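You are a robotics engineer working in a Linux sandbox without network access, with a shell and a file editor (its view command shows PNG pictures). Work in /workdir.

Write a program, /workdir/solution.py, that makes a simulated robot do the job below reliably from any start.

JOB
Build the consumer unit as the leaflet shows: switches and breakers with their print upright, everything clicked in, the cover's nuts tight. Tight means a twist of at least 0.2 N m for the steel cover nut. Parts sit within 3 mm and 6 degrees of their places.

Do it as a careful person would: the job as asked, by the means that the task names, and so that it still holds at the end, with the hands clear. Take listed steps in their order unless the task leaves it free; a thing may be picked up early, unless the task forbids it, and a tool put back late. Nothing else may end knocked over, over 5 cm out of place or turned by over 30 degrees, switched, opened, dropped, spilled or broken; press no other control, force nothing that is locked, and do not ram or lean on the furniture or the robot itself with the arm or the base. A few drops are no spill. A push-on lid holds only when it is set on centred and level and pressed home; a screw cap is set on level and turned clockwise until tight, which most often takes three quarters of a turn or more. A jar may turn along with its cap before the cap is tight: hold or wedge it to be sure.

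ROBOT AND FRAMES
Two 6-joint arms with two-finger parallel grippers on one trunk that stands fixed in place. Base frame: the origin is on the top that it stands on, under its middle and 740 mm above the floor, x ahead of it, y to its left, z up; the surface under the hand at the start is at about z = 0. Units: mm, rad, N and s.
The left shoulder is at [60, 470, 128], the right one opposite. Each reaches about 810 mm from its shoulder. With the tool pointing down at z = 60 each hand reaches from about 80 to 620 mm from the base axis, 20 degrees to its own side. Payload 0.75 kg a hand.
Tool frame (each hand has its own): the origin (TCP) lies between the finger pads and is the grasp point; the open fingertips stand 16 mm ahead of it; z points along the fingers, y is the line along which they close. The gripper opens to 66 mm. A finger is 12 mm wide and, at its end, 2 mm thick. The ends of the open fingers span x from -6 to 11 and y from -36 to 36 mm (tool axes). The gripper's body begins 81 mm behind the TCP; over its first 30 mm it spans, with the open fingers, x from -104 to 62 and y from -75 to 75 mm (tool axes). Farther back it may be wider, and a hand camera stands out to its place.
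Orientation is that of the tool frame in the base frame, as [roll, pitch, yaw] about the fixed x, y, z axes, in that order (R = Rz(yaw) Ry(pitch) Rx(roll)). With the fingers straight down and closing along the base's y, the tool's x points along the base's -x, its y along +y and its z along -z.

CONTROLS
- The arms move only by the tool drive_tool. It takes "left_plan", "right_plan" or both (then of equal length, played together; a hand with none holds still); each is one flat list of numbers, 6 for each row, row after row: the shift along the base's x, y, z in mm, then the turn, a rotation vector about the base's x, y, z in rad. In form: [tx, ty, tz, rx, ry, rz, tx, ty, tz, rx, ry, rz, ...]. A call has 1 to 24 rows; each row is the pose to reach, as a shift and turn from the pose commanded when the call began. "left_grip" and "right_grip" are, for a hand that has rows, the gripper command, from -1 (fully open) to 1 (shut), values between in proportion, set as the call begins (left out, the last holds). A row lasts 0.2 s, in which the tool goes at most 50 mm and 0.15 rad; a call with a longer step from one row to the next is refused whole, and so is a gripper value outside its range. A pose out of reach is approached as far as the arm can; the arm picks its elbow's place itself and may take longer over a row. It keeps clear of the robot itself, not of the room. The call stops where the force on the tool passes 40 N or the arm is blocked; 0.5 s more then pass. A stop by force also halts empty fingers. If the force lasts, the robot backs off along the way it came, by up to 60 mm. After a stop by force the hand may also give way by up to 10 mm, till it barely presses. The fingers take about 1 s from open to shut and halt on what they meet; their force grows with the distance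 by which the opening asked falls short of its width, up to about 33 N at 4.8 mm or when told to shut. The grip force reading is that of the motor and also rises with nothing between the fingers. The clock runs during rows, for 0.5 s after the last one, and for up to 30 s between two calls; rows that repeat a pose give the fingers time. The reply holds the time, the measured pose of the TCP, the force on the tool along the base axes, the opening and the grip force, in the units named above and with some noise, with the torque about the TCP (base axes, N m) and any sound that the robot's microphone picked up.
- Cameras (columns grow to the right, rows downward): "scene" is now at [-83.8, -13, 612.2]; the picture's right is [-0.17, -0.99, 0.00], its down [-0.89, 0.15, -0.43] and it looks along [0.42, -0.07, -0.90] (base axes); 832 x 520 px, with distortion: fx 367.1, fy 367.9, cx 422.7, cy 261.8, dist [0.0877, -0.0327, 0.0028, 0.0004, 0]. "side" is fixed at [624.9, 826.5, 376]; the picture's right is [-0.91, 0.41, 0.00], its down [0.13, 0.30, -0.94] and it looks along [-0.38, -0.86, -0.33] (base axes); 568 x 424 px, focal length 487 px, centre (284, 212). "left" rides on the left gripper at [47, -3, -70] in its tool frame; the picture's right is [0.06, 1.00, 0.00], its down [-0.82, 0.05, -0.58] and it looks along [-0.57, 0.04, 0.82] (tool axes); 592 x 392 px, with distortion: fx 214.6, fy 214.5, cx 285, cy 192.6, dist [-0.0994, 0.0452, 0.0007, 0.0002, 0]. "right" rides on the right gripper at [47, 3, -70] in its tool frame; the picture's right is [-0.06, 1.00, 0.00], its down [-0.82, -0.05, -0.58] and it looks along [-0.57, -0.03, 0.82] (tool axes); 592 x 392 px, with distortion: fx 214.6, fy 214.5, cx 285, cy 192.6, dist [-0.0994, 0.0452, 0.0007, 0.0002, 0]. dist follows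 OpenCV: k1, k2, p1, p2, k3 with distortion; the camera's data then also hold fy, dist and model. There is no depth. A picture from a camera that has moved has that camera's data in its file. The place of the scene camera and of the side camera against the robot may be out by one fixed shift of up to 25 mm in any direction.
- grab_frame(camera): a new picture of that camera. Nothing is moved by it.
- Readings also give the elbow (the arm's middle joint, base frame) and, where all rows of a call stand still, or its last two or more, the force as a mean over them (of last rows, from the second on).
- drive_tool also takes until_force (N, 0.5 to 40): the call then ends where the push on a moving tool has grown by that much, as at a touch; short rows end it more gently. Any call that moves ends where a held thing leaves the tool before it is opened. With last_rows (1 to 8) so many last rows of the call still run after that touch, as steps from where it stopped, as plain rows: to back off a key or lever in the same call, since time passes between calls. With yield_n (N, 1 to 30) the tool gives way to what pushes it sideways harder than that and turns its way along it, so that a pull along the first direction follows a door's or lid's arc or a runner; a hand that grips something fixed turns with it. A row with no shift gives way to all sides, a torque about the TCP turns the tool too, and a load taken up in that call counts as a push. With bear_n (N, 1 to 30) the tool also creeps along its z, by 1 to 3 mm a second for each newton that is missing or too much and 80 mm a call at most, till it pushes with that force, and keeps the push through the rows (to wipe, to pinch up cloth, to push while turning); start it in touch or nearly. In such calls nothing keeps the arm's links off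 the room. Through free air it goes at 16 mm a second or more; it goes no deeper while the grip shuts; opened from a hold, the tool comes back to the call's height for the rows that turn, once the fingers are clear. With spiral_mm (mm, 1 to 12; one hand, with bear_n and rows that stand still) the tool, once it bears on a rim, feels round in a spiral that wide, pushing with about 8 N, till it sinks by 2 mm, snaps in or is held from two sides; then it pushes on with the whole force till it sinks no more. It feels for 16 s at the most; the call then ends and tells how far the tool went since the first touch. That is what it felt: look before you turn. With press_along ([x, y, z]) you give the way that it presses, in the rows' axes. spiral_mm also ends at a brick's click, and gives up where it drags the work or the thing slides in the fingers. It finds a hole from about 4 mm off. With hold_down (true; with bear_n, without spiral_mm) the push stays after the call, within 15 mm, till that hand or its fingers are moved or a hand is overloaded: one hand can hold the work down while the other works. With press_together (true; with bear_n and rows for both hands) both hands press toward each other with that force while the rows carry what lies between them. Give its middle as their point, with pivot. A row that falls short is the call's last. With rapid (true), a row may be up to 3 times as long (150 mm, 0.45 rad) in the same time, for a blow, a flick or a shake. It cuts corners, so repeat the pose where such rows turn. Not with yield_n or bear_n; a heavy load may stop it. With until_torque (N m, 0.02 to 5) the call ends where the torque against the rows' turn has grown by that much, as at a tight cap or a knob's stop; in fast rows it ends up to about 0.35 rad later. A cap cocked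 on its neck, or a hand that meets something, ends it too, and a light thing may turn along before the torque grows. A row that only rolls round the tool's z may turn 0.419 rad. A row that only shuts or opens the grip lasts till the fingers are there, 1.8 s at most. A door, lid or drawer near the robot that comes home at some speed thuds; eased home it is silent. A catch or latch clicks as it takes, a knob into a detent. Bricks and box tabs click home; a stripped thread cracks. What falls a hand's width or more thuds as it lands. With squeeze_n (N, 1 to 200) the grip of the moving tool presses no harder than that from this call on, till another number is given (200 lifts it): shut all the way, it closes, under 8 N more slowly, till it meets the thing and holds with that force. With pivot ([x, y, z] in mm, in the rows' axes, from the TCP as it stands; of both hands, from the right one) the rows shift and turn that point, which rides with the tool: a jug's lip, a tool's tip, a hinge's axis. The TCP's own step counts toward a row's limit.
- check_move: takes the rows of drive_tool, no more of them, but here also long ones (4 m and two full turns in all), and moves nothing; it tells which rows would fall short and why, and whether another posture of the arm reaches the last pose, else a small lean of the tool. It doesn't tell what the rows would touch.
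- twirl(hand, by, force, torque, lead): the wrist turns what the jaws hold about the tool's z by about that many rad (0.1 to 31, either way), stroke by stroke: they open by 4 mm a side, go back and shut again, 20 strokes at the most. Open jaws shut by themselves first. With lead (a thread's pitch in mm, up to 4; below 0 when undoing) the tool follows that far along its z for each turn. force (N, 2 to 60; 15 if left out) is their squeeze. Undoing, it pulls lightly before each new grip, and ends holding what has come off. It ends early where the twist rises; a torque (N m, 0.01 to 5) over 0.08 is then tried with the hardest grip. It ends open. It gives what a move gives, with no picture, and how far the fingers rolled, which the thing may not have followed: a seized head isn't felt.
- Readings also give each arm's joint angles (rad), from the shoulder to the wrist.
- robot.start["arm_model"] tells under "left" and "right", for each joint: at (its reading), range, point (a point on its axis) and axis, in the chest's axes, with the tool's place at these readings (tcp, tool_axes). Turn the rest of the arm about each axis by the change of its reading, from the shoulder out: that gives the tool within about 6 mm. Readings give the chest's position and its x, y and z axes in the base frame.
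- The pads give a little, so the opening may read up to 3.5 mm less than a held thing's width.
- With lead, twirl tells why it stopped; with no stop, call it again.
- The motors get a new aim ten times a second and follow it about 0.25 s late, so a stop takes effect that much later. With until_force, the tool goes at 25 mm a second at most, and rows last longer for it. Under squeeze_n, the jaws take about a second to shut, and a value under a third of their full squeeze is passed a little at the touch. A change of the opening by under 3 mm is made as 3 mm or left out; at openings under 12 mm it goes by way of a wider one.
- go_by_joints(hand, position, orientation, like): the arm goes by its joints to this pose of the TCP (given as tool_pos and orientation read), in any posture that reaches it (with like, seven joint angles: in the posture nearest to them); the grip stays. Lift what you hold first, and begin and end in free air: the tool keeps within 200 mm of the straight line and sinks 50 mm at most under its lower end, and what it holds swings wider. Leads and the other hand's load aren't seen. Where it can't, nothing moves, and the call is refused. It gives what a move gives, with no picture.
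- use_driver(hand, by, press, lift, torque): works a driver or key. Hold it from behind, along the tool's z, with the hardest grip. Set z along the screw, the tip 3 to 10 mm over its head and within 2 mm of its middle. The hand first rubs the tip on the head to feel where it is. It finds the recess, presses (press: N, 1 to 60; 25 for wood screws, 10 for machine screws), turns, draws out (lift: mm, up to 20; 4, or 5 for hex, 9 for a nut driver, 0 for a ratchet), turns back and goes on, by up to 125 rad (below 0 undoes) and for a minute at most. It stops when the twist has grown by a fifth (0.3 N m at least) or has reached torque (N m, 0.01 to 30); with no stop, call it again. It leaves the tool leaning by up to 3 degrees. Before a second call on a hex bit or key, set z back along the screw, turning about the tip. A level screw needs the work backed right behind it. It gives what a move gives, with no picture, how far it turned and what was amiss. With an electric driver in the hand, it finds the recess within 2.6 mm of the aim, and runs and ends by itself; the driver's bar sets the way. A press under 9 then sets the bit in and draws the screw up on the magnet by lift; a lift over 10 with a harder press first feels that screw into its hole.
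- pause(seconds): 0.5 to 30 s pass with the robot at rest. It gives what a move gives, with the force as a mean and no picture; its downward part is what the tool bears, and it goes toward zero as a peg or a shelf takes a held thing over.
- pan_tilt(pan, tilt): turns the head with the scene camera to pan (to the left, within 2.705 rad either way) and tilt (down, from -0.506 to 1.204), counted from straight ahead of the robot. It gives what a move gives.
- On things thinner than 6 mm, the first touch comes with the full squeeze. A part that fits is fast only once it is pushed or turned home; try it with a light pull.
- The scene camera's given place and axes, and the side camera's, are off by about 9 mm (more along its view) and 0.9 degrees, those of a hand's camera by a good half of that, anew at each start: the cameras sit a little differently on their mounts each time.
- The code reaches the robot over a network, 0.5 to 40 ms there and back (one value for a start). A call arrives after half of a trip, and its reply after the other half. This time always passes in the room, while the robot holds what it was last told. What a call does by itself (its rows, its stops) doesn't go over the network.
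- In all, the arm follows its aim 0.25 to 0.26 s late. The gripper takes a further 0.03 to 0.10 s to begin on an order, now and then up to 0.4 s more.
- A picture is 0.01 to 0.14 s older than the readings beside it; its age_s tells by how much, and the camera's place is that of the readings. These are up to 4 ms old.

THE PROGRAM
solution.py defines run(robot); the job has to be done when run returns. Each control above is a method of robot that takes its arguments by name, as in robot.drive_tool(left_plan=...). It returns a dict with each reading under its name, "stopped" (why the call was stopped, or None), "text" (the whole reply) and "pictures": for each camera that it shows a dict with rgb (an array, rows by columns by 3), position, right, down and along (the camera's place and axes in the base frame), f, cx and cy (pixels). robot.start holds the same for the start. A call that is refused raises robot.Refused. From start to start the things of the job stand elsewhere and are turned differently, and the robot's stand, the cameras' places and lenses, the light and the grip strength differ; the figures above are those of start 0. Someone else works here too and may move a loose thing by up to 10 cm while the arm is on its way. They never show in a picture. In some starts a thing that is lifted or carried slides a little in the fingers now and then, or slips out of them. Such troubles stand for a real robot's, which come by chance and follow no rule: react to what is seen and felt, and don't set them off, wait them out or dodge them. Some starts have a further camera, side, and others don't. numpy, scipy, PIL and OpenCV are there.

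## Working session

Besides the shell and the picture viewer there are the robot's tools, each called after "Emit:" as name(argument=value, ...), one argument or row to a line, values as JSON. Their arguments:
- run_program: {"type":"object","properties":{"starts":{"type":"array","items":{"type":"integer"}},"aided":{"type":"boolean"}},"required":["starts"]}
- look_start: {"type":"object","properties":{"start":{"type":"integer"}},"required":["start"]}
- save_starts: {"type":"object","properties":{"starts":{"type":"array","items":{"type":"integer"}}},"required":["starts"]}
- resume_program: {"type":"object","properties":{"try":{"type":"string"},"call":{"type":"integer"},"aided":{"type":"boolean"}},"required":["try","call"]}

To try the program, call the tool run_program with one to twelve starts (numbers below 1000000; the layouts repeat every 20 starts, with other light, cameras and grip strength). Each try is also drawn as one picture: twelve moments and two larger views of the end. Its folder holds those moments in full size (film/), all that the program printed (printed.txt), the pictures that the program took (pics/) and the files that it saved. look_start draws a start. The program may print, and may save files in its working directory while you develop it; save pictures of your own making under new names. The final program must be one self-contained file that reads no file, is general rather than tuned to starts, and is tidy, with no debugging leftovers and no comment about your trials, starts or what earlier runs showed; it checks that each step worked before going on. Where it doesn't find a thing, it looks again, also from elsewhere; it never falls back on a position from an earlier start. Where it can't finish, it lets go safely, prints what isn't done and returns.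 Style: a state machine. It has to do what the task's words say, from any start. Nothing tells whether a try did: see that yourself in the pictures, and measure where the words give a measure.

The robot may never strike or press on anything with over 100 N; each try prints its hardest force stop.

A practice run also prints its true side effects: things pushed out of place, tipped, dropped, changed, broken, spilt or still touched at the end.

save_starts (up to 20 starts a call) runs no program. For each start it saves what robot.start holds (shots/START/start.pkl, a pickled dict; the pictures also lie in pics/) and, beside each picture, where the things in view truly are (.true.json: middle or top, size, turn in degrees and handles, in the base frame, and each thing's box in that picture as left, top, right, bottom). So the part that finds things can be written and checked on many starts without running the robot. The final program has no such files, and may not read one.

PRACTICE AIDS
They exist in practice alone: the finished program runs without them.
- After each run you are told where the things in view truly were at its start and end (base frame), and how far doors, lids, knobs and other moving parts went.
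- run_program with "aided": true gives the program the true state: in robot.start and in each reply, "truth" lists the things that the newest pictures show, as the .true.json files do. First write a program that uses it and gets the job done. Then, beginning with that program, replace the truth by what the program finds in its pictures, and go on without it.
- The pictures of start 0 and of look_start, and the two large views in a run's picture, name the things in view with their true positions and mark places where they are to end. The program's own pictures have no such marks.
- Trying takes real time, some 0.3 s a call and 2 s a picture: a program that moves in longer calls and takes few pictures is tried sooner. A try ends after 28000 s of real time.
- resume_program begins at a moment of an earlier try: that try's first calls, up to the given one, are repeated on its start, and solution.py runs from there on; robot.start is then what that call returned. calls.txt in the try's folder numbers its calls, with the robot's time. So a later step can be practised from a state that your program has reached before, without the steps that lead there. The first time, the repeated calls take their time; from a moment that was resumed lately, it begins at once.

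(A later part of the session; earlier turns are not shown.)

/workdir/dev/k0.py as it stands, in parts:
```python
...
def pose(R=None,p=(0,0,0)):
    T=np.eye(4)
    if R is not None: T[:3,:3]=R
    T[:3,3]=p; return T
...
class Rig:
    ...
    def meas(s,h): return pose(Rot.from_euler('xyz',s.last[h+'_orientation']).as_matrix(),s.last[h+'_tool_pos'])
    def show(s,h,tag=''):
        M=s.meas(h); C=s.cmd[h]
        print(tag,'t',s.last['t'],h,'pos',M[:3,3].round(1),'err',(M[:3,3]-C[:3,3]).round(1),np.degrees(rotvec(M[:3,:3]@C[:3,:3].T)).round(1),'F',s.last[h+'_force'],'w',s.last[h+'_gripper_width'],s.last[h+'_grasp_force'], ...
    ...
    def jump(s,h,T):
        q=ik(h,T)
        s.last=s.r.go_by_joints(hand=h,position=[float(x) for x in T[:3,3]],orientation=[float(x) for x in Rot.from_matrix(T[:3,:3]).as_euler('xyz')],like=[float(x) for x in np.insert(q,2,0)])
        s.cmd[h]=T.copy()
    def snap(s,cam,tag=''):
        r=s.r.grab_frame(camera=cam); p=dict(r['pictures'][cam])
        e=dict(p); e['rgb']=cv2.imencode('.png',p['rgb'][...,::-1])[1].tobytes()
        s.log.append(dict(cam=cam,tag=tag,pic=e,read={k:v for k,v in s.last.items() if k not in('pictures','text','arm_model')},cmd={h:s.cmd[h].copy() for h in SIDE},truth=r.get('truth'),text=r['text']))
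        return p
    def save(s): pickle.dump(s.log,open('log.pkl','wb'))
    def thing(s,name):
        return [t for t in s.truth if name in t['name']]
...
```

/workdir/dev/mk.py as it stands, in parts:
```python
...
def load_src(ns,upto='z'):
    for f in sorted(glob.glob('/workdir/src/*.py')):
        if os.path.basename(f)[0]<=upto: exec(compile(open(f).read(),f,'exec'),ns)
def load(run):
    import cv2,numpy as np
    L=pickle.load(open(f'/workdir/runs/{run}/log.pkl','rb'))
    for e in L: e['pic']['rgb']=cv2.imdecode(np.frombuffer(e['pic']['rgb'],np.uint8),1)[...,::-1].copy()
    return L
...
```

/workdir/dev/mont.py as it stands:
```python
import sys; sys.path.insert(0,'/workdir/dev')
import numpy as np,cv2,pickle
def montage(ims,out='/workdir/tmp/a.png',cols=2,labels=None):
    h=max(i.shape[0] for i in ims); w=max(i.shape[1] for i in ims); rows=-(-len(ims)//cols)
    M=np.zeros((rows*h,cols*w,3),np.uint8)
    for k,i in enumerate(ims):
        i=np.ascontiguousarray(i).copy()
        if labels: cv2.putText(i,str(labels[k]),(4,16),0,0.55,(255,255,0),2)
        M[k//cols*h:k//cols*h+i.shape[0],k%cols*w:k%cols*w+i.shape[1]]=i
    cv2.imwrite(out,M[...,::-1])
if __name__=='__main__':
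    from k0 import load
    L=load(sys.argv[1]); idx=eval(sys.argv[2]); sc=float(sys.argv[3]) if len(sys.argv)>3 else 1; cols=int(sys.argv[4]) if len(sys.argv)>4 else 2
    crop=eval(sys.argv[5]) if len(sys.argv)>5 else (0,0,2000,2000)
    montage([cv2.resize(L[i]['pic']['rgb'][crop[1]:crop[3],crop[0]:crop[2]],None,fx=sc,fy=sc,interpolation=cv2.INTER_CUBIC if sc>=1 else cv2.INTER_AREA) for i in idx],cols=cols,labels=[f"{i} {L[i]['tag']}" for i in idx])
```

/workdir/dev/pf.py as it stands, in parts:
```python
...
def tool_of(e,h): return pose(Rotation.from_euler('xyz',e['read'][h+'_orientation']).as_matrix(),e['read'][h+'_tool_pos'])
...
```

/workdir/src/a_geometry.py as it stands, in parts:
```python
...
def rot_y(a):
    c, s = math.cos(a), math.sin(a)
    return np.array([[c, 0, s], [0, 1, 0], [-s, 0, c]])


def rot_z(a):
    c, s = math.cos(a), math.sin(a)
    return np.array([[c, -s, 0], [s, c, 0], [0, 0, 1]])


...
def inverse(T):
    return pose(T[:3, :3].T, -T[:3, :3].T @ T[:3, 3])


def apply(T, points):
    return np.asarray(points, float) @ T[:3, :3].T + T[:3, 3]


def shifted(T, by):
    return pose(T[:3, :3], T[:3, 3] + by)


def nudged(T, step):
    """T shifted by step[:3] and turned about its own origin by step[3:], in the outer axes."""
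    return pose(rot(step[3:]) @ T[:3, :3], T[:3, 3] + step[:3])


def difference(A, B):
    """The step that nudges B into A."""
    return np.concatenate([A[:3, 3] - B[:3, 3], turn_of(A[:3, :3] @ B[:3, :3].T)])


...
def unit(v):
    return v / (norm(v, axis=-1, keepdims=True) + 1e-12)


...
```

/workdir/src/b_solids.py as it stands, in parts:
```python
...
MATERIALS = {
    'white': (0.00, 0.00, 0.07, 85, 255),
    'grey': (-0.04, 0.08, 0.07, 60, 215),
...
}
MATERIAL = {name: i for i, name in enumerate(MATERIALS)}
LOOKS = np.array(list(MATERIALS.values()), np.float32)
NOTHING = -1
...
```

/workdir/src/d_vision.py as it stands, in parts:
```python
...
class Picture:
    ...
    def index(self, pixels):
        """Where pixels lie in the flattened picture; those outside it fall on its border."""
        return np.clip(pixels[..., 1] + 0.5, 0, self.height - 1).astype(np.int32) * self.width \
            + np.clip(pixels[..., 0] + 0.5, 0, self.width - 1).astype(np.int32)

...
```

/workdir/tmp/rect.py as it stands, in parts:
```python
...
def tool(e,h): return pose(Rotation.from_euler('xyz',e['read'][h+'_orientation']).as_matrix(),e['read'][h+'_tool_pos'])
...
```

View /workdir/tmp/a.png

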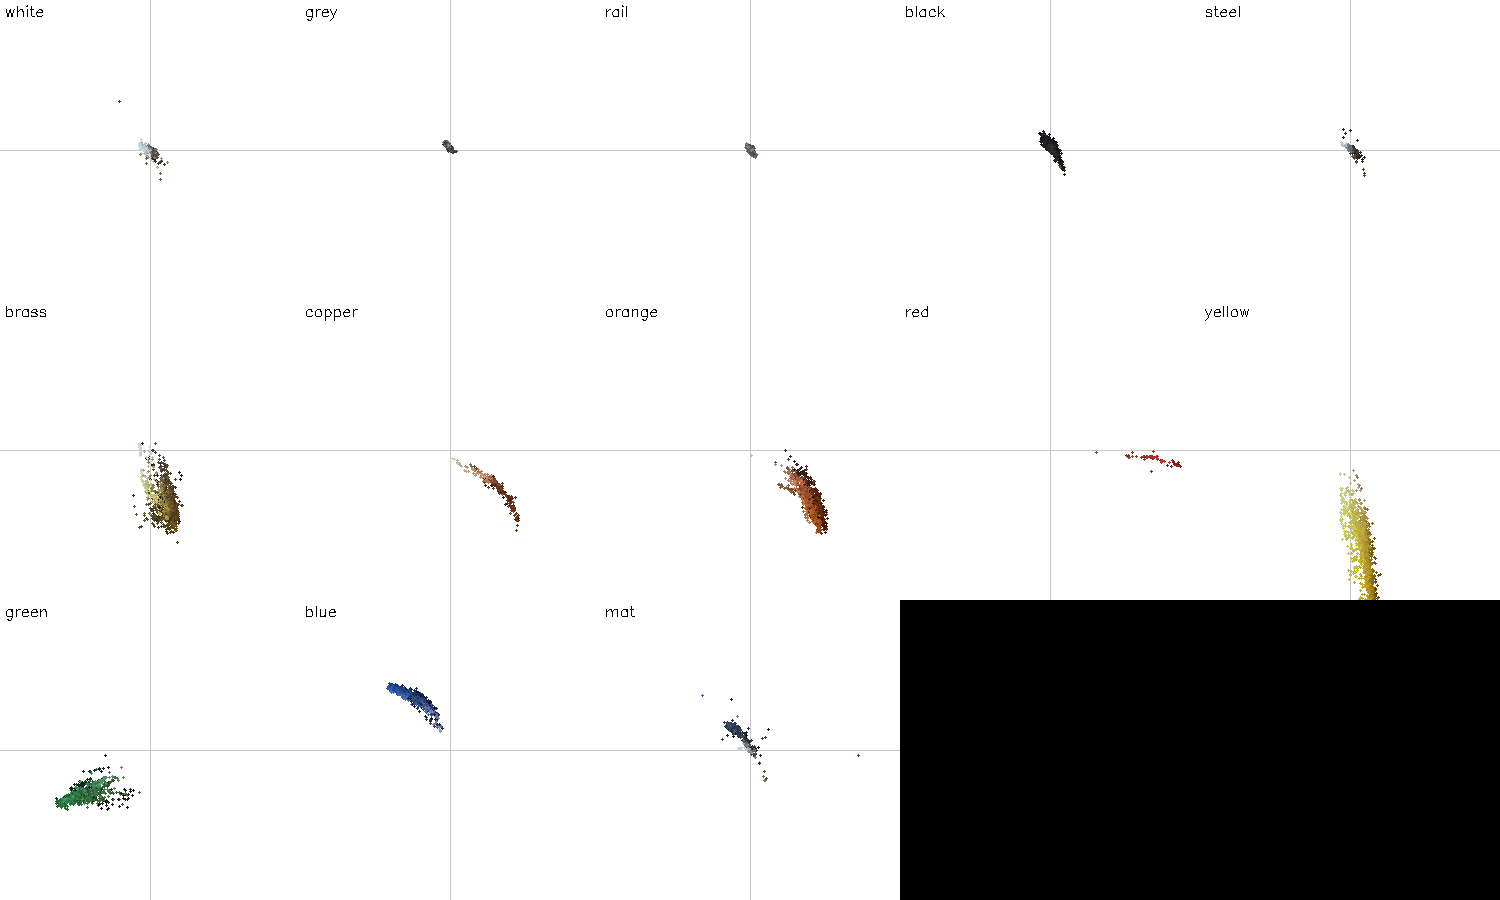

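```bash
cd /workdir; export OMP_NUM_THREADS=1 OPENBLAS_NUM_THREADS=1; python3 - <<'EOF'
s=open('src/b_solids.py').read()
a=s.index("    'white':"); b=s.index("}\nMATERIAL =")
s=s[:a]+"""    'white': (0.00, 0.00, 0.05, 80, 300),
    'grey': (-0.02, 0.04, 0.045, 50, 200),
    'rail': (0.01, 0.00, 0.05, 60, 185),
    'black': (0.00, 0.03, 0.055, 0, 75),
    'steel': (0.02, 0.00, 0.06, 30, 300),
    'brass': (0.16, -0.52, 0.18, 45, 300),
    'copper': (0.45, -0.35, 0.17, 40, 300),
    'orange': (0.62, -0.52, 0.15, 55, 300),
    'red': (0.95, -0.10, 0.22, 50, 300),
    'yellow': (0.15, -1.10, 0.26, 105, 300),
    'green': (-0.68, -0.45, 0.19, 35, 240),
    'blue': (-0.40, 0.55, 0.12, 55, 300),
    'mat': (-0.17, 0.21, 0.05, 35, 185),
    'wood': (0.15, -0.33, 0.09, 50, 300),
    'robot': (0.00, 0.00, 0.12, 0, 135),
"""+s[b:]
open('src/b_solids.py','w').write(s)
EOF
cat > src/c0_arm.py <<'EOF'


# ---------------------------------------------------------------- the arms' kinematics

SHOULDERS = {'left': np.array([60.0, 470.0, 128.3]), 'right': np.array([60.0, -470.0, 128.3])}
UPPER_ARM, FOREARM, HAND = np.array([60.0, 0.0, 300.0]), 300.0, 199.7
TOOL_AXES = np.array([[0.0, 0, 1], [0, 1, 0], [-1, 0, 0]])
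# The joint angles used here: inside the joints' ranges, and away from a straight elbow or wrist.
LOWEST = np.array([-2.0, -1.6, 0.42, -2.9, 0.3, -2.92])
HIGHEST = np.array([2.0, 1.15, 2.95, 2.9, 2.1, 2.92])


def turns(angles, axis):
    """Rotation matrices about the x, y or z axis for an array of angles."""
    R = np.zeros(np.shape(angles) + (3, 3))
    i, j = (axis + 1) % 3, (axis + 2) % 3
    R[..., axis, axis], R[..., i, i], R[..., j, i] = 1, np.cos(angles), np.sin(angles)
    R[..., j, j], R[..., i, j] = R[..., i, i], -R[..., j, i]
    return R


class Posture:
    """Where an arm's joints and tool are at the joint angles q, or at an array of them."""

    def __init__(self, side, q):
        q = np.moveaxis(np.asarray(q, float), -1, 0)
        upper = turns(q[0], 2) @ turns(q[1], 1)
        fore = upper @ turns(q[2] - pi / 2, 1)
        hand = fore @ turns(q[3], 0) @ turns(q[4], 1)
        self.shoulder = SHOULDERS[side] + 0 * upper[..., 0]
        self.elbow = self.shoulder + upper @ UPPER_ARM
        self.wrist = self.elbow + fore[..., 0] * FOREARM
        self.axes = [UP, upper[..., 1], upper[..., 1], fore[..., 0], hand[..., 1], hand[..., 0]]
        self.tool = np.zeros(q.shape[1:] + (4, 4))
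        self.tool[..., :3, :3] = hand @ turns(q[5], 0) @ TOOL_AXES
        self.tool[..., :3, 3], self.tool[..., 3, 3] = self.wrist + hand[..., 0] * HAND, 1

    def jacobian(self, point):
        """How a point that rides on the tool shifts and turns with each joint."""
        pivots = np.array([self.shoulder, self.shoulder, self.elbow, self.wrist, self.wrist, self.wrist])
        return np.hstack([np.cross(self.axes, point - pivots), self.axes]).T

    def loads(self):
        """The torques, in N m, that the arm's own weight puts on its joints."""
        links = ((2, 8, (self.shoulder + self.elbow) / 2), (4, 8, (self.elbow + self.wrist) / 2),
                 (6, 6, self.wrist + 70 * self.tool[:3, 2] - 8 * self.tool[:3, 0]))
        return sum(-weight * self.jacobian(middle)[2] * (np.arange(6) < joints) for joints, weight, middle in links) / 1000


def joints_for(side, tools):
    """The joint angles, elbow up, for a pose of the tool or an array of them."""
    wrist = tools[..., :3, 3] - HAND * tools[..., :3, 2] - SHOULDERS[side]
    reach, upper = norm(wrist, axis=-1), norm(UPPER_ARM)
    waist = np.arctan2(wrist[..., 1], wrist[..., 0])
    rise = np.arcsin(wrist[..., 2] / reach) + np.arccos(np.clip(
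        (upper ** 2 + reach ** 2 - FOREARM ** 2) / (2 * upper * reach), -1, 1))
    pitch = np.arccos(np.clip((reach ** 2 - upper ** 2 - FOREARM ** 2) / (2 * upper * FOREARM), -1, 1)) - rise
    shoulder = math.atan2(UPPER_ARM[2], UPPER_ARM[0]) - rise
    rest = turns(-pitch, 1) @ turns(-waist, 2) @ tools[..., :3, :3] @ TOOL_AXES.T
    return np.stack([waist, shoulder, pitch - shoulder + pi / 2, np.arctan2(rest[..., 1, 0], -rest[..., 2, 0]),
                     np.arccos(np.clip(rest[..., 0, 0], -1, 1)), np.arctan2(rest[..., 0, 1], rest[..., 0, 2])], -1)


def leeway(q):
    """How far joint angles are from the ends of their ranges; below zero outside."""
    return np.minimum(q - LOWEST, HIGHEST - q).min(-1)


def pointing(facing, lean=0.0):
    """A tool that points down, its camera looking along a heading, its fingers leaning that way."""
    return rot_z(facing) @ rot_y(-lean) @ np.diag([-1.0, 1.0, -1.0])
EOF
cat > tmp/t.py <<'EOF'
import sys; sys.path.insert(0,'/workdir/dev')
import mk; mk.load_src(globals())
L=mk.load('004_start4'); exec(open('/workdir/dev/pf.py').read())
for e in L[::5]:
    h=e['cam']; T=tool_of(e,h); q=joints_for(h,T); print(h,q.round(3),e['read'][h+'_joint angles'],np.abs(Posture(h,q).tool-T).max().round(4),Posture(h,q).loads().round(2))
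print(Posture('left',np.zeros((5,7,6))+.3).tool.shape)
EOF
python3 tmp/t.py
```

```text
left [-0.99  -0.136  2.362 -0.211  0.817  1.062] [0.99, -0.134, 0.0, 2.36, 0.211, 0.819, -1.061] 0.0 [ 0.    2.79  2.45  0.08  0.06 -0.  ]
left [-1.215  0.093  2.205 -0.666  0.344  0.934] [1.215, 0.094, 0.0, 2.203, 0.658, 0.346, -0.927] 0.0 [ 0.    4.08  2.5   0.08  0.16 -0.  ]
left [-0.569  0.357  1.485  0.162  1.414 -2.165] [0.569, 0.358, 0.0, 1.482, -0.162, 1.415, 2.164] 0.0 [ 0.    5.72  2.82 -0.1  -0.07  0.  ]
right [ 0.761  0.431  1.41  -0.003  1.294  0.242] [0.761, 0.433, 0.0, 1.407, -0.003, 1.297, 0.241] 0.0 [ 0.    6.18  2.94  0.01  0.05 -0.  ]
right [ 1.192  0.482  1.489 -0.017  1.178  1.2  ] [1.192, 0.482, 0.0, 1.487, -0.017, 1.18, 1.201] 0.0 [ 0.    6.24  2.78  0.05  0.01 -0.  ]Traceback (most recent call last):
  File "/workdir/tmp/t.py", line 5, in <module>
    h=e['cam']; T=tool_of(e,h); q=joints_for(h,T); print(h,q.round(3),e['read'][h+'_joint angles'],np.abs(Posture(h,q).tool-T).max().round(4),Posture(h,q).loads().round(2))
                  ~~~~~~~^^^^^
  File "<string>", line 3, in tool_of
KeyError: 'scene_orientation'
```

```bash
cd /workdir; cat > solution.py <<'EOF'
import sys,os,pickle; sys.path.insert(0,'/workdir/dev')
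import mk; mk.load_src(globals(),'c')
import k0
def run(robot):
    n=int(os.getcwd().split('start')[-1]); sys.stdout=open('out.txt','w',1); rng=np.random.default_rng(n)
    g=k0.Rig(robot); S={'left':1,'right':-1}
    for h,s in S.items(): g.jump(h,pose(pointing(0),(300,s*470,230)))
    Q={h:joints_for(h,g.cmd[h]) for h in S}; rec=[]
    def go(tg,hold=0,**kw):
        N=1
        for h,q in tg.items():
            P=Posture(h,np.linspace(Q[h],q,20)).tool; N=max(N,math.ceil(19*max(max(norm(d[:3])/45,norm(d[3:])/.14) for d in map(difference,P[1:],P[:-1]))))
        Ps={h:list(Posture(h,np.linspace(Q[h],q,N+1)[1:]).tool) for h,q in tg.items()}
        for h in Ps: Ps[h]+=[Ps[h][-1]]*hold
        for i in range(0,N+hold,24):
            g.last=robot.drive_tool(**{h+'_plan':[float(x) for T in P[i:i+24] for x in difference(T,g.cmd[h])] for h,P in Ps.items()},**kw)
            for h,P in Ps.items(): g.cmd[h]=P[i:i+24][-1]
        if g.last['stopped']: print('STOP',g.last['text'])
        for h,q in tg.items():
            rec.append(dict(h=h,q0=Q[h],cmd=q,N=N,hold=hold,q=joints_for(h,g.meas(h)),raw=g.last[h+'_joint angles'],F=g.last[h+'_force'],tq=g.last[h+'_ft_torque'])); Q[h]=q
    if n in(1,2,3,14):
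        for k in range(9):
            T={}
            for h,s in S.items():
                while 1:
                    T[h]=pose(rot_z(rng.uniform(-pi,pi))@rot_y(rng.uniform(0,.6))@pointing(rng.uniform(-pi,pi)),(rng.uniform(180,450),s*rng.uniform(110,400),rng.uniform(190,220)))
                    q=joints_for(h,T[h])
                    if leeway(q)>.15 and abs(q[3])<1.2 and Posture(h,np.linspace(Q[h],q,20)).tool[:,2,3].min()>170 and s*Posture(h,q).wrist[1]>150: break
            go({h:joints_for(h,T[h]) for h in S}); go(dict(Q))
            for j in range(16):
                if j%8<4: d={h:np.r_[0,0,-rng.uniform(3,8),0,0,0] for h in S}
                else: d={h:np.r_[rng.normal(size=3)*rng.choice([2,5,10])+(0,0,5),rng.normal(size=3)*.02] for h in S}
                T={h:nudged(T[h],d[h]) for h in S}
                go({h:joints_for(h,T[h]) for h in S},hold=int(rng.random()<.25)*2)
        pickle.dump(rec,open('rec.pkl','wb'))
    elif n==12:
        robot.pan_tilt(pan=0.,tilt=1.)
        def grasp(p,body,close):
            z=-unit(np.array(body,float)); y=np.array(close,float); R=np.column_stack([np.cross(y,z),y,z]); return pose(R,p-R@TIP)
        best=None
        for i in range(3000):
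            W=pose(Rotation.random(random_state=i).as_matrix(),(300,0,200))
            for fa in(1,-1):
                for fb in(1,-1):
                    A=W@grasp((27,-2,12.6),(1,1,0),(0,0,fa)); B=W@grasp((0,0,9),(-.2,0,1),(0,fb,0))
                    m=min(leeway(joints_for('left',A)),leeway(joints_for('right',B)),-A[2,2],-B[2,2])
                    if best is None or m>best[0]: best=m,A,B,fa,fb
        m,A,B,fa,fb=best; print(m,fa,fb,A[:3,2],B[:3,2])
        go({'left':joints_for('left',A),'right':joints_for('right',shifted(B,-B[:3,2]*100))},left_grip=1-25/33,right_grip=1-28/33)
        for d in(60,40,25,12,0,-8):
            go({'right':joints_for('right',shifted(B,-B[:3,2]*d))}); print(d,g.last['text'].split('\n')[0],[l for l in g.last['text'].split('\n') if ':' not in l[:22]]); g.show('left'); g.show('right')
            if d==0: g.snap('scene'); g.snap('left'); g.snap('right')
        print(g.last['text'])
        go({'right':joints_for('right',shifted(B,-B[:3,2]*100))})
        T=g.cmd['right']
        print('UNTIL'); g.last=robot.drive_tool(right_plan=[0,0,-20.,0,0,0],until_force=3.); print(g.last['text'][:600])
        g.save()
    else:
        robot.pan_tilt(pan=0.,tilt=1.); g.snap('scene'); b=np.array(g.thing('base')[0]['centre'],float)
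        for h,s in S.items():
            home=Q[h]
            for k in range(28):
                while 1:
                    T=pose(rot_z(rng.uniform(-pi,pi))@rot_y(rng.uniform(0,.8))@pointing(rng.uniform(-pi,pi)),(rng.uniform(180,470),b[1]+s*rng.uniform(-100,280),rng.uniform(150,220)))
                    q=joints_for(h,T); P=Posture(h,np.linspace(Q[h],q,12)); C=apply(inverse(T),b)-(47,0,-70)
                    if leeway(q)>.05 and abs(q[3])<1.9 and P.tool[:,2,3].min()>145 and P.wrist[:,0].max()<520 and P.tool[:,0,3].max()<490 and P.wrist[:,2].min()>250 and unit(C)@(-.57,0,.82)>.85 and norm(q-Q[h])<2.5: break
                go({h:q}); g.snap(h)
            go({h:joints_for(h,pose(pointing(0),(300,s*300,280)))}); go({h:home})
        g.save(); pickle.dump(rec,open('rec.pkl','wb'))
EOF
```

```text
(no output)
```

Emit:
run_program(
  starts=[1,2,3,14,12,5,6,9],
  aided=true,
)

```text
start 1: the simulator could not run this start; take another

start 2: the simulator could not run this start; take another

start 3: the simulator could not run this start; take another

start 14: the program ran to its end; ended at 174 s after 168 calls; force stops 0; side effects: none; picture: runs/009_start14/film.png
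truly, at the start (base frame, mm): consumer unit base middle [403.0, -15.0, 52.0], turned -90.0 degrees; orange busbar middle [191.0, -122.0, 15.0], turned 118.0 degrees; white front cover middle [457.0, -388.0, 43.0], turned -84.0 degrees; cable grommet middle [201.0, 334.0, 20.0], turned -78.0 degrees; cable grommet middle [408.0, 444.0, 11.0], turned -95.0 degrees; blue neutral bar middle [190.0, 32.0, 12.0], turned -110.0 degrees; green earth bar middle [214.0, 152.0, 15.0], turned -51.0 degrees; red main switch middle [512.0, 317.0, 27.0], turned -41.0 degrees; black trip switch middle [504.0, 411.0, 27.0], turned 88.0 degrees; yellow breaker middle [354.0, 275.0, 46.0], turned -90.0 degrees; yellow breaker middle [354.0, 175.0, 46.0], turned -90.0 degrees; blue breaker middle [354.0, 375.0, 46.0], turned -90.0 degrees; blue breaker middle [354.0, 225.0, 46.0], turned -90.0 degrees; green breaker middle [354.0, 325.0, 46.0], turned -90.0 degrees; green breaker middle [479.0, 230.0, 46.0], turned -90.0 degrees; grey blanking module middle [218.0, -208.0, 18.0], turned -125.0 degrees
truly, at the end (base frame, mm): consumer unit base middle [403.0, -15.0, 52.0], turned -90.0 degrees; orange busbar middle [191.0, -122.0, 15.0], turned 118.0 degrees; white front cover middle [457.0, -388.0, 43.0], turned -84.0 degrees; cable grommet middle [201.0, 334.0, 20.0], turned -78.0 degrees; cable grommet middle [408.0, 444.0, 11.0], turned -95.0 degrees; blue neutral bar middle [190.0, 32.0, 12.0], turned -110.0 degrees; green earth bar middle [214.0, 152.0, 15.0], turned -51.0 degrees; red main switch middle [512.0, 317.0, 27.0], turned -41.0 degrees; black trip switch middle [504.0, 411.0, 27.0], turned 88.0 degrees; yellow breaker middle [354.0, 275.0, 46.0], turned -90.0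 degrees; yellow breaker middle [354.0, 175.0, 46.0], turned -90.0 degrees; blue breaker middle [354.0, 375.0, 46.0], turned -90.0 degrees; blue breaker middle [354.0, 225.0, 46.0], turned -90.0 degrees; green breaker middle [354.0, 325.0, 46.0], turned -90.0 degrees; green breaker middle [479.0, 230.0, 46.0], turned -90.0 degrees; grey blanking module middle [218.0, -208.0, 18.0], turned -125.0 degrees

start 12: the program ran to its end; ended at 18 s after 15 calls; force stops 0; side effects: none; picture: runs/009_start12/film.png
truly, at the start (base frame, mm): consumer unit base middle [417.0, 63.0, 52.0], turned -91.0 degrees; orange busbar middle [200.0, -28.0, 15.0], turned 178.0 degrees; white front cover middle [335.0, -340.0, 42.0], turned 165.0 degrees; cable grommet middle [294.0, 17.0, 20.0], turned -95.0 degrees; cable grommet middle [580.0, 324.0, 20.0], turned 99.0 degrees; blue neutral bar middle [200.0, 42.0, 13.0], turned -21.0 degrees; green earth bar middle [473.0, 253.0, 15.0], turned 130.0 degrees; red main switch middle [479.0, 356.0, 27.0], turned -125.0 degrees; black trip switch middle [233.0, 240.0, 27.0], turned -177.0 degrees; yellow breaker middle [372.0, 354.0, 46.0], turned -91.0 degrees; yellow breaker middle [370.0, 254.0, 46.0], turned -91.0 degrees; blue breaker middle [373.0, 454.0, 46.0], turned -91.0 degrees; blue breaker middle [371.0, 304.0, 46.0], turned -91.0 degrees; green breaker middle [373.0, 404.0, 46.0], turned -91.0 degrees; green breaker middle [496.0, 307.0, 46.0], turned -91.0 degrees; grey blanking module middle [198.0, 108.0, 15.0], turned 179.0 degrees
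truly, at the end (base frame, mm): consumer unit base middle [417.0, 63.0, 52.0], turned -91.0 degrees; orange busbar middle [200.0, -28.0, 15.0], turned 178.0 degrees; white front cover middle [335.0, -340.0, 42.0], turned 165.0 degrees; cable grommet middle [294.0, 17.0, 20.0], turned -95.0 degrees; cable grommet middle [580.0, 324.0, 20.0], turned 99.0 degrees; blue neutral bar middle [200.0, 42.0, 13.0], turned -21.0 degrees; green earth bar middle [473.0, 253.0, 15.0], turned 130.0 degrees; red main switch middle [479.0, 356.0, 27.0], turned -125.0 degrees; black trip switch middle [233.0, 240.0, 27.0], turned -177.0 degrees; yellow breaker middle [372.0, 354.0, 46.0], turned -91.0 degrees; yellow breaker middle [370.0, 254.0, 46.0], turned -91.0 degrees; blue breaker middle [373.0, 454.0, 46.0], turned -91.0 degrees; blue breaker middle [371.0, 304.0, 46.0], turned -91.0 degrees; green breaker middle [373.0, 404.0, 46.0], turned -91.0 degrees; green breaker middle [496.0, 307.0, 46.0], turned -91.0 degrees; grey blanking module middle [198.0, 108.0, 15.0], turned 179.0 degrees

start 5: the program ran to its end; ended at 157 s after 120 calls; force stops 0; side effects: none; picture: runs/009_start5/film.png
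truly, at the start (base frame, mm): consumer unit base middle [390.0, -67.0, 52.0], turned -88.0 degrees; orange busbar middle [243.0, 130.0, 16.0], turned 91.0 degrees; white front cover middle [350.0, -480.0, 43.0], turned -170.0 degrees; cable grommet middle [196.0, 347.0, 20.0], turned 131.0 degrees; cable grommet middle [396.0, 338.0, 20.0], turned 165.0 degrees; blue neutral bar middle [195.0, -207.0, 15.0], turned -16.0 degrees; green earth bar middle [199.0, 15.0, 15.0], turned -115.0 degrees; red main switch middle [475.0, 348.0, 27.0], turned 121.0 degrees; black trip switch middle [453.0, 241.0, 46.0], turned -88.0 degrees; yellow breaker middle [329.0, 221.0, 46.0], turned -88.0 degrees; yellow breaker middle [333.0, 121.0, 46.0], turned -88.0 degrees; blue breaker middle [325.0, 321.0, 46.0], turned -88.0 degrees; blue breaker middle [331.0, 171.0, 46.0], turned -88.0 degrees; green breaker middle [327.0, 271.0, 46.0], turned -88.0 degrees; green breaker middle [455.0, 181.0, 46.0], turned -88.0 degrees; grey blanking module middle [480.0, -269.0, 18.0], turned -164.0 degrees
truly, at the end (base frame, mm): consumer unit base middle [390.0, -67.0, 52.0], turned -88.0 degrees; orange busbar middle [243.0, 130.0, 16.0], turned 91.0 degrees; white front cover middle [350.0, -480.0, 43.0], turned -170.0 degrees; cable grommet middle [196.0, 347.0, 20.0], turned 131.0 degrees; cable grommet middle [396.0, 338.0, 20.0], turned 165.0 degrees; blue neutral bar middle [195.0, -207.0, 15.0], turned -16.0 degrees; green earth bar middle [199.0, 15.0, 15.0], turned -115.0 degrees; red main switch middle [475.0, 348.0, 27.0], turned 121.0 degrees; black trip switch middle [453.0, 241.0, 46.0], turned -88.0 degrees; yellow breaker middle [329.0, 221.0, 46.0], turned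 -88.0 degrees; yellow breaker middle [333.0, 121.0, 46.0], turned -88.0 degrees; blue breaker middle [325.0, 321.0, 46.0], turned -88.0 degrees; blue breaker middle [331.0, 171.0, 46.0], turned -88.0 degrees; green breaker middle [327.0, 271.0, 46.0], turned -88.0 degrees; green breaker middle [455.0, 181.0, 46.0], turned -88.0 degrees; grey blanking module middle [480.0, -269.0, 18.0], turned -164.0 degrees

start 6: the program ran to its end; ended at 150 s after 120 calls; force stops 0; side effects: none; picture: runs/009_start6/film.png
truly, at the start (base frame, mm): consumer unit base middle [405.0, -58.0, 52.0], turned -90.0 degrees; orange busbar middle [271.0, -196.0, 16.0], turned -93.0 degrees; white front cover middle [407.0, -418.0, 43.0], turned 177.0 degrees; cable grommet middle [218.0, 288.0, 20.0], turned 21.0 degrees; cable grommet middle [480.0, 326.0, 20.0], turned 77.0 degrees; blue neutral bar middle [203.0, -74.0, 15.0], turned 91.0 degrees; green earth bar middle [195.0, 67.0, 14.0], turned 5.0 degrees; red main switch middle [177.0, 142.0, 23.0], turned 180.0 degrees; black trip switch middle [483.0, 385.0, 25.0], turned 87.0 degrees; yellow breaker middle [358.0, 233.0, 46.0], turned -90.0 degrees; yellow breaker middle [357.0, 133.0, 46.0], turned -90.0 degrees; blue breaker middle [359.0, 333.0, 46.0], turned -90.0 degrees; blue breaker middle [357.0, 183.0, 46.0], turned -90.0 degrees; green breaker middle [358.0, 283.0, 46.0], turned -90.0 degrees; green breaker middle [482.0, 187.0, 46.0], turned -90.0 degrees; grey blanking module middle [390.0, -273.0, 18.0], turned 21.0 degrees
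truly, at the end (base frame, mm): consumer unit base middle [405.0, -58.0, 52.0], turned -90.0 degrees; orange busbar middle [271.0, -196.0, 16.0], turned -93.0 degrees; white front cover middle [407.0, -418.0, 43.0], turned 177.0 degrees; cable grommet middle [218.0, 288.0, 20.0], turned 21.0 degrees; cable grommet middle [480.0, 326.0, 20.0], turned 77.0 degrees; blue neutral bar middle [203.0, -74.0, 15.0], turned 91.0 degrees; green earth bar middle [195.0, 67.0, 14.0], turned 5.0 degrees; red main switch middle [177.0, 142.0, 23.0], turned 180.0 degrees; black trip switch middle [483.0, 385.0, 25.0], turned 87.0 degrees; yellow breaker middle [358.0, 233.0, 46.0], turned -90.0 degrees; yellow breaker middle [357.0, 133.0, 46.0], turned -90.0 degrees; blue breaker middle [359.0, 333.0, 46.0], turned -90.0 degrees; blue breaker middle [357.0, 183.0, 46.0], turned -90.0 degrees; green breaker middle [358.0, 283.0, 46.0], turned -90.0 degrees; green breaker middle [482.0, 187.0, 46.0], turned -90.0 degrees; grey blanking module middle [390.0, -273.0, 18.0], turned 21.0 degrees

start 9: the program ran to its end; ended at 146 s after 120 calls; force stops 0; side effects: none; picture: runs/009_start9/film.png
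truly, at the start (base frame, mm): consumer unit base middle [424.0, -55.0, 52.0], turned -90.0 degrees; orange busbar middle [232.0, -88.0, 16.0], turned -65.0 degrees; white front cover middle [445.0, -445.0, 43.0], turned -24.0 degrees; cable grommet middle [314.0, 393.0, 14.0], turned -3.0 degrees; cable grommet middle [260.0, 254.0, 20.0], turned -63.0 degrees; blue neutral bar middle [196.0, 139.0, 6.0], turned 96.0 degrees; green earth bar middle [317.0, -75.0, 15.0], turned -88.0 degrees; red main switch middle [570.0, 333.0, 27.0], turned -167.0 degrees; black trip switch middle [476.0, 399.0, 23.0], turned 90.0 degrees; yellow breaker middle [374.0, 235.0, 46.0], turned -90.0 degrees; yellow breaker middle [374.0, 135.0, 46.0], turned -90.0 degrees; blue breaker middle [374.0, 335.0, 46.0], turned -90.0 degrees; blue breaker middle [374.0, 185.0, 46.0], turned -90.0 degrees; green breaker middle [374.0, 285.0, 46.0], turned -90.0 degrees; green breaker middle [499.0, 190.0, 46.0], turned -90.0 degrees; grey blanking module middle [433.0, -251.0, 18.0], turned 89.0 degrees
truly, at the end (base frame, mm): consumer unit base middle [424.0, -55.0, 52.0], turned -90.0 degrees; orange busbar middle [232.0, -88.0, 16.0], turned -65.0 degrees; white front cover middle [445.0, -445.0, 43.0], turned -24.0 degrees; cable grommet middle [314.0, 393.0, 14.0], turned -3.0 degrees; cable grommet middle [260.0, 254.0, 20.0], turned -63.0 degrees; blue neutral bar middle [196.0, 139.0, 6.0], turned 96.0 degrees; green earth bar middle [317.0, -75.0, 15.0], turned -88.0 degrees; red main switch middle [570.0, 333.0, 27.0], turned -167.0 degrees; black trip switch middle [476.0, 399.0, 23.0], turned 90.0 degrees; yellow breaker middle [374.0, 235.0, 46.0], turned -90.0 degrees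; yellow breaker middle [374.0, 135.0, 46.0], turned -90.0 degrees; blue breaker middle [374.0, 335.0, 46.0], turned -90.0 degrees; blue breaker middle [374.0, 185.0, 46.0], turned -90.0 degrees; green breaker middle [374.0, 285.0, 46.0], turned -90.0 degrees; green breaker middle [499.0, 190.0, 46.0], turned -90.0 degrees; grey blanking module middle [433.0, -251.0, 18.0], turned 89.0 degrees
```

```bash
cd /workdir; ls runs | tail -9; ls -la runs/009_start1 runs/009_start2 2>&1 | head -20; cat runs/009_start1/printed.txt runs/009_start1/out.txt 2>&1 | tail; cat runs/009_start12/out.txt | cut -c1-330; python3 dev/mont.py 009_start12 "[0,1,2]" 1 3 "(130,0,700,400)"; free -m
```

```text
008_start3
009_start1
009_start12
009_start14
009_start2
009_start3
009_start5
009_start6
009_start9
runs/009_start1:
total 24
drwxr-xr-x  4 agent agent 4096 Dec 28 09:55 .
drwxr-xr-x 28 agent agent 4096 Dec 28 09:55 ..
drwxr-xr-x  2 agent agent 4096 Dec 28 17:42 .link
-rw-r--r--  1 agent agent    0 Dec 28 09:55 out.txt
drwxr-xr-x  2 agent agent 4096 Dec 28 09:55 pics
-rw-r--r--  1 agent agent    0 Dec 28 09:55 printed.txt
-rw-r--r--  1 agent agent 4562 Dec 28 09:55 solution.py

runs/009_start2:
total 24
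drwxr-xr-x  4 agent agent 4096 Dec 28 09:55 .
drwxr-xr-x 28 agent agent 4096 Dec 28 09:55 ..
drwxr-xr-x  2 agent agent 4096 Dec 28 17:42 .link
-rw-r--r--  1 agent agent    0 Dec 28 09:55 out.txt
drwxr-xr-x  2 agent agent 4096 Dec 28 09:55 pics
-rw-r--r--  1 agent agent    0 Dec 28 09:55 printed.txt
-rw-r--r--  1 agent agent 4562 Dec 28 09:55 solution.py
0.6110816485888723 1 1 [ 0.72022912 -0.32840406 -0.61108165] [-0.49165633  0.56960524 -0.65865311]
60 t: 11.9 ["right joints allow a turn about the tool's z of: [4.014, -1.92]"]
 t 11.9 left pos [289.7  24.5 222.3] err [ -1.1   3.4 -10.7] [1.2 0.8 0.7] F [-1.4, 7.3, -1.5] w 24.5 0.0 stop None []
 t 11.9 right pos [343.9 -43.7 242.9] err [  2.4   1.5 -15.9] [-1.8  1.5  0. ] F [10.3, 9.7, 2.8] w 27.9 0.1 stop None []
40 t: 12.7 ["right joints allow a turn about the tool's z of: [4.014, -1.92]"]
 t 12.7 left pos [289.8  24.3 222.5] err [ -1.    3.2 -10.5] [1.2 0.8 0.7] F [-2.0, 7.4, -2.0] w 24.5 0.0 stop None []
 t 12.7 right pos [335.1 -33.4 229. ] err [  3.5   0.4 -16.6] [-1.9  1.5 -0.2] F [10.7, 8.5, 2.1] w 27.9 0.0 stop None []
25 t: 13.4 ["right joints allow a turn about the tool's z of: [4.014, -1.92]"]
 t 13.4 left pos [289.8  24.1 222.6] err [ -1.    3.  -10.4] [1.2 0.8 0.7] F [-1.4, 6.6, -1.1] w 24.5 0.0 stop None []
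 t 13.4 right pos [327.3 -24.4 218.9] err [  3.    0.8 -16.8] [-1.9  1.4 -0.2] F [10.4, 8.7, 2.3] w 27.9 0.0 stop None []
12 t: 14.1 ["right joints allow a turn about the tool's z of: [4.014, -1.92]"]
 t 14.1 left pos [289.8  24.  222.7] err [ -1.    2.9 -10.3] [1.2 0.8 0.7] F [-1.3, 7.2, -1.1] w 24.5 0.1 stop None []
 t 14.1 right pos [322.3 -18.6 208.5] err [  4.4  -0.8 -18.6] [-1.8  1.3 -0.3] F [9.2, 8.7, 2.1] w 27.9 0.0 stop None []
0 t: 14.8 ["right joints allow a turn about the tool's z of: [4.014, -1.92]"]
 t 14.8 left pos [289.8  23.9 222.8] err [ -1.    2.8 -10.2] [1.1 0.8 0.7] F [-1.8, 8.1, -0.9] w 24.5 0.1 stop None []
 t 14.8 right pos [315.6 -12.2 201.8] err [  3.6  -1.2 -17.4] [-1.8  1.1 -0.2] F [9.2, 8.4, 0.7] w 27.9 0.2 stop None []
-8 t: 15.7 ["right joints allow a turn about the tool's z of: [4.189, -1.92]"]
 t 15.7 left pos [289.8  23.8 222.9] err [ -1.    2.7 -10.1] [1.1 0.8 0.7] F [-1.8, 7.5, -0.6] w 24.5 0.0 stop None []
 t 15.7 right pos [312.1  -8.2 198.4] err [  4.1  -1.8 -15.6] [-1.7  1.  -0.2] F [6.8, 6.9, 2.2] w 27.9 0.1 stop None []
t: 15.7
left_tool_pos: [289.8, 23.8, 222.9]
left_orientation: [2.259, -0.153, 1.039]
left_force: [-1.8, 7.5, -0.6]
left_ft_torque: [0.0, 0.07, 0.12]
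left_gripper_width: 24.5
left_grasp_force: 0.0
left_joint angles: [1.349, 0.145, 0.0, 1.656, -0.894, 0.941, -0.426]
left_elbow: [83.1, 370.1, 415.8]
right_tool_pos: [312.1, -8.2, 198.4]
right_orientation: [2.651, 0.714, -1.518]
right_force: [6.8, 6.9, 2.2]
right_ft_torque: [-0.16, 0.03, 0.02]
right_gripper_width: 27.9
right_grasp_force: 0.1
right_joint angles: [0.785, 0.511, 0.0, 1.155, 0.845, 1.47, -1.114]
right_elbow: [201.1, -330.0, 359.9]
right joints allow a turn about the tool's z of: [4.189, -1.92]
chest position: [-0.1, -0.2, 127.9]
chest axes: [[1.0, 0.0, 0.0], [0.0, 1.0, 0.0], [0.0, 0.0, 1.0]]
head pan, tilt: [0.0, 1.002]
UNTIL
t: 18.0
left_tool_pos: [290.0, 23.7, 223.1]
left_orientation: [2.259, -0.153, 1.039]
left_force: [0.6, -1.0, 1.2]
left_ft_torque: [0.15, 0.01, 0.05]
left_gripper_width: 24.5
left_grasp_force: 0.1
left_joint angles: [1.349, 0.145, 0.0, 1.655, -0.895, 0.941, -0.426]
left_elbow: [83.1, 370.1, 415.8]
right_tool_pos: [363.1, -69.4, 272.1]
right_orientation: [2.656, 0.723, -1.513]
right_force: [-7.8, -6.0, -5.8]
right_ft_torque: [0.12, -0.11, 0.01]
right_gripper_width: 27.9
right_grasp_force: 0.1
right_joint angles: [0.623, 0.513, 0.0, 0.908, 0.855, 1.751, -1.042]
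right_elbow: [222.2, -354.1, 359.9]
               total        used        free      shared  buff/cache   available
Mem:            3984         389        3525          13         290        3594
Swap:              0           0           0
```

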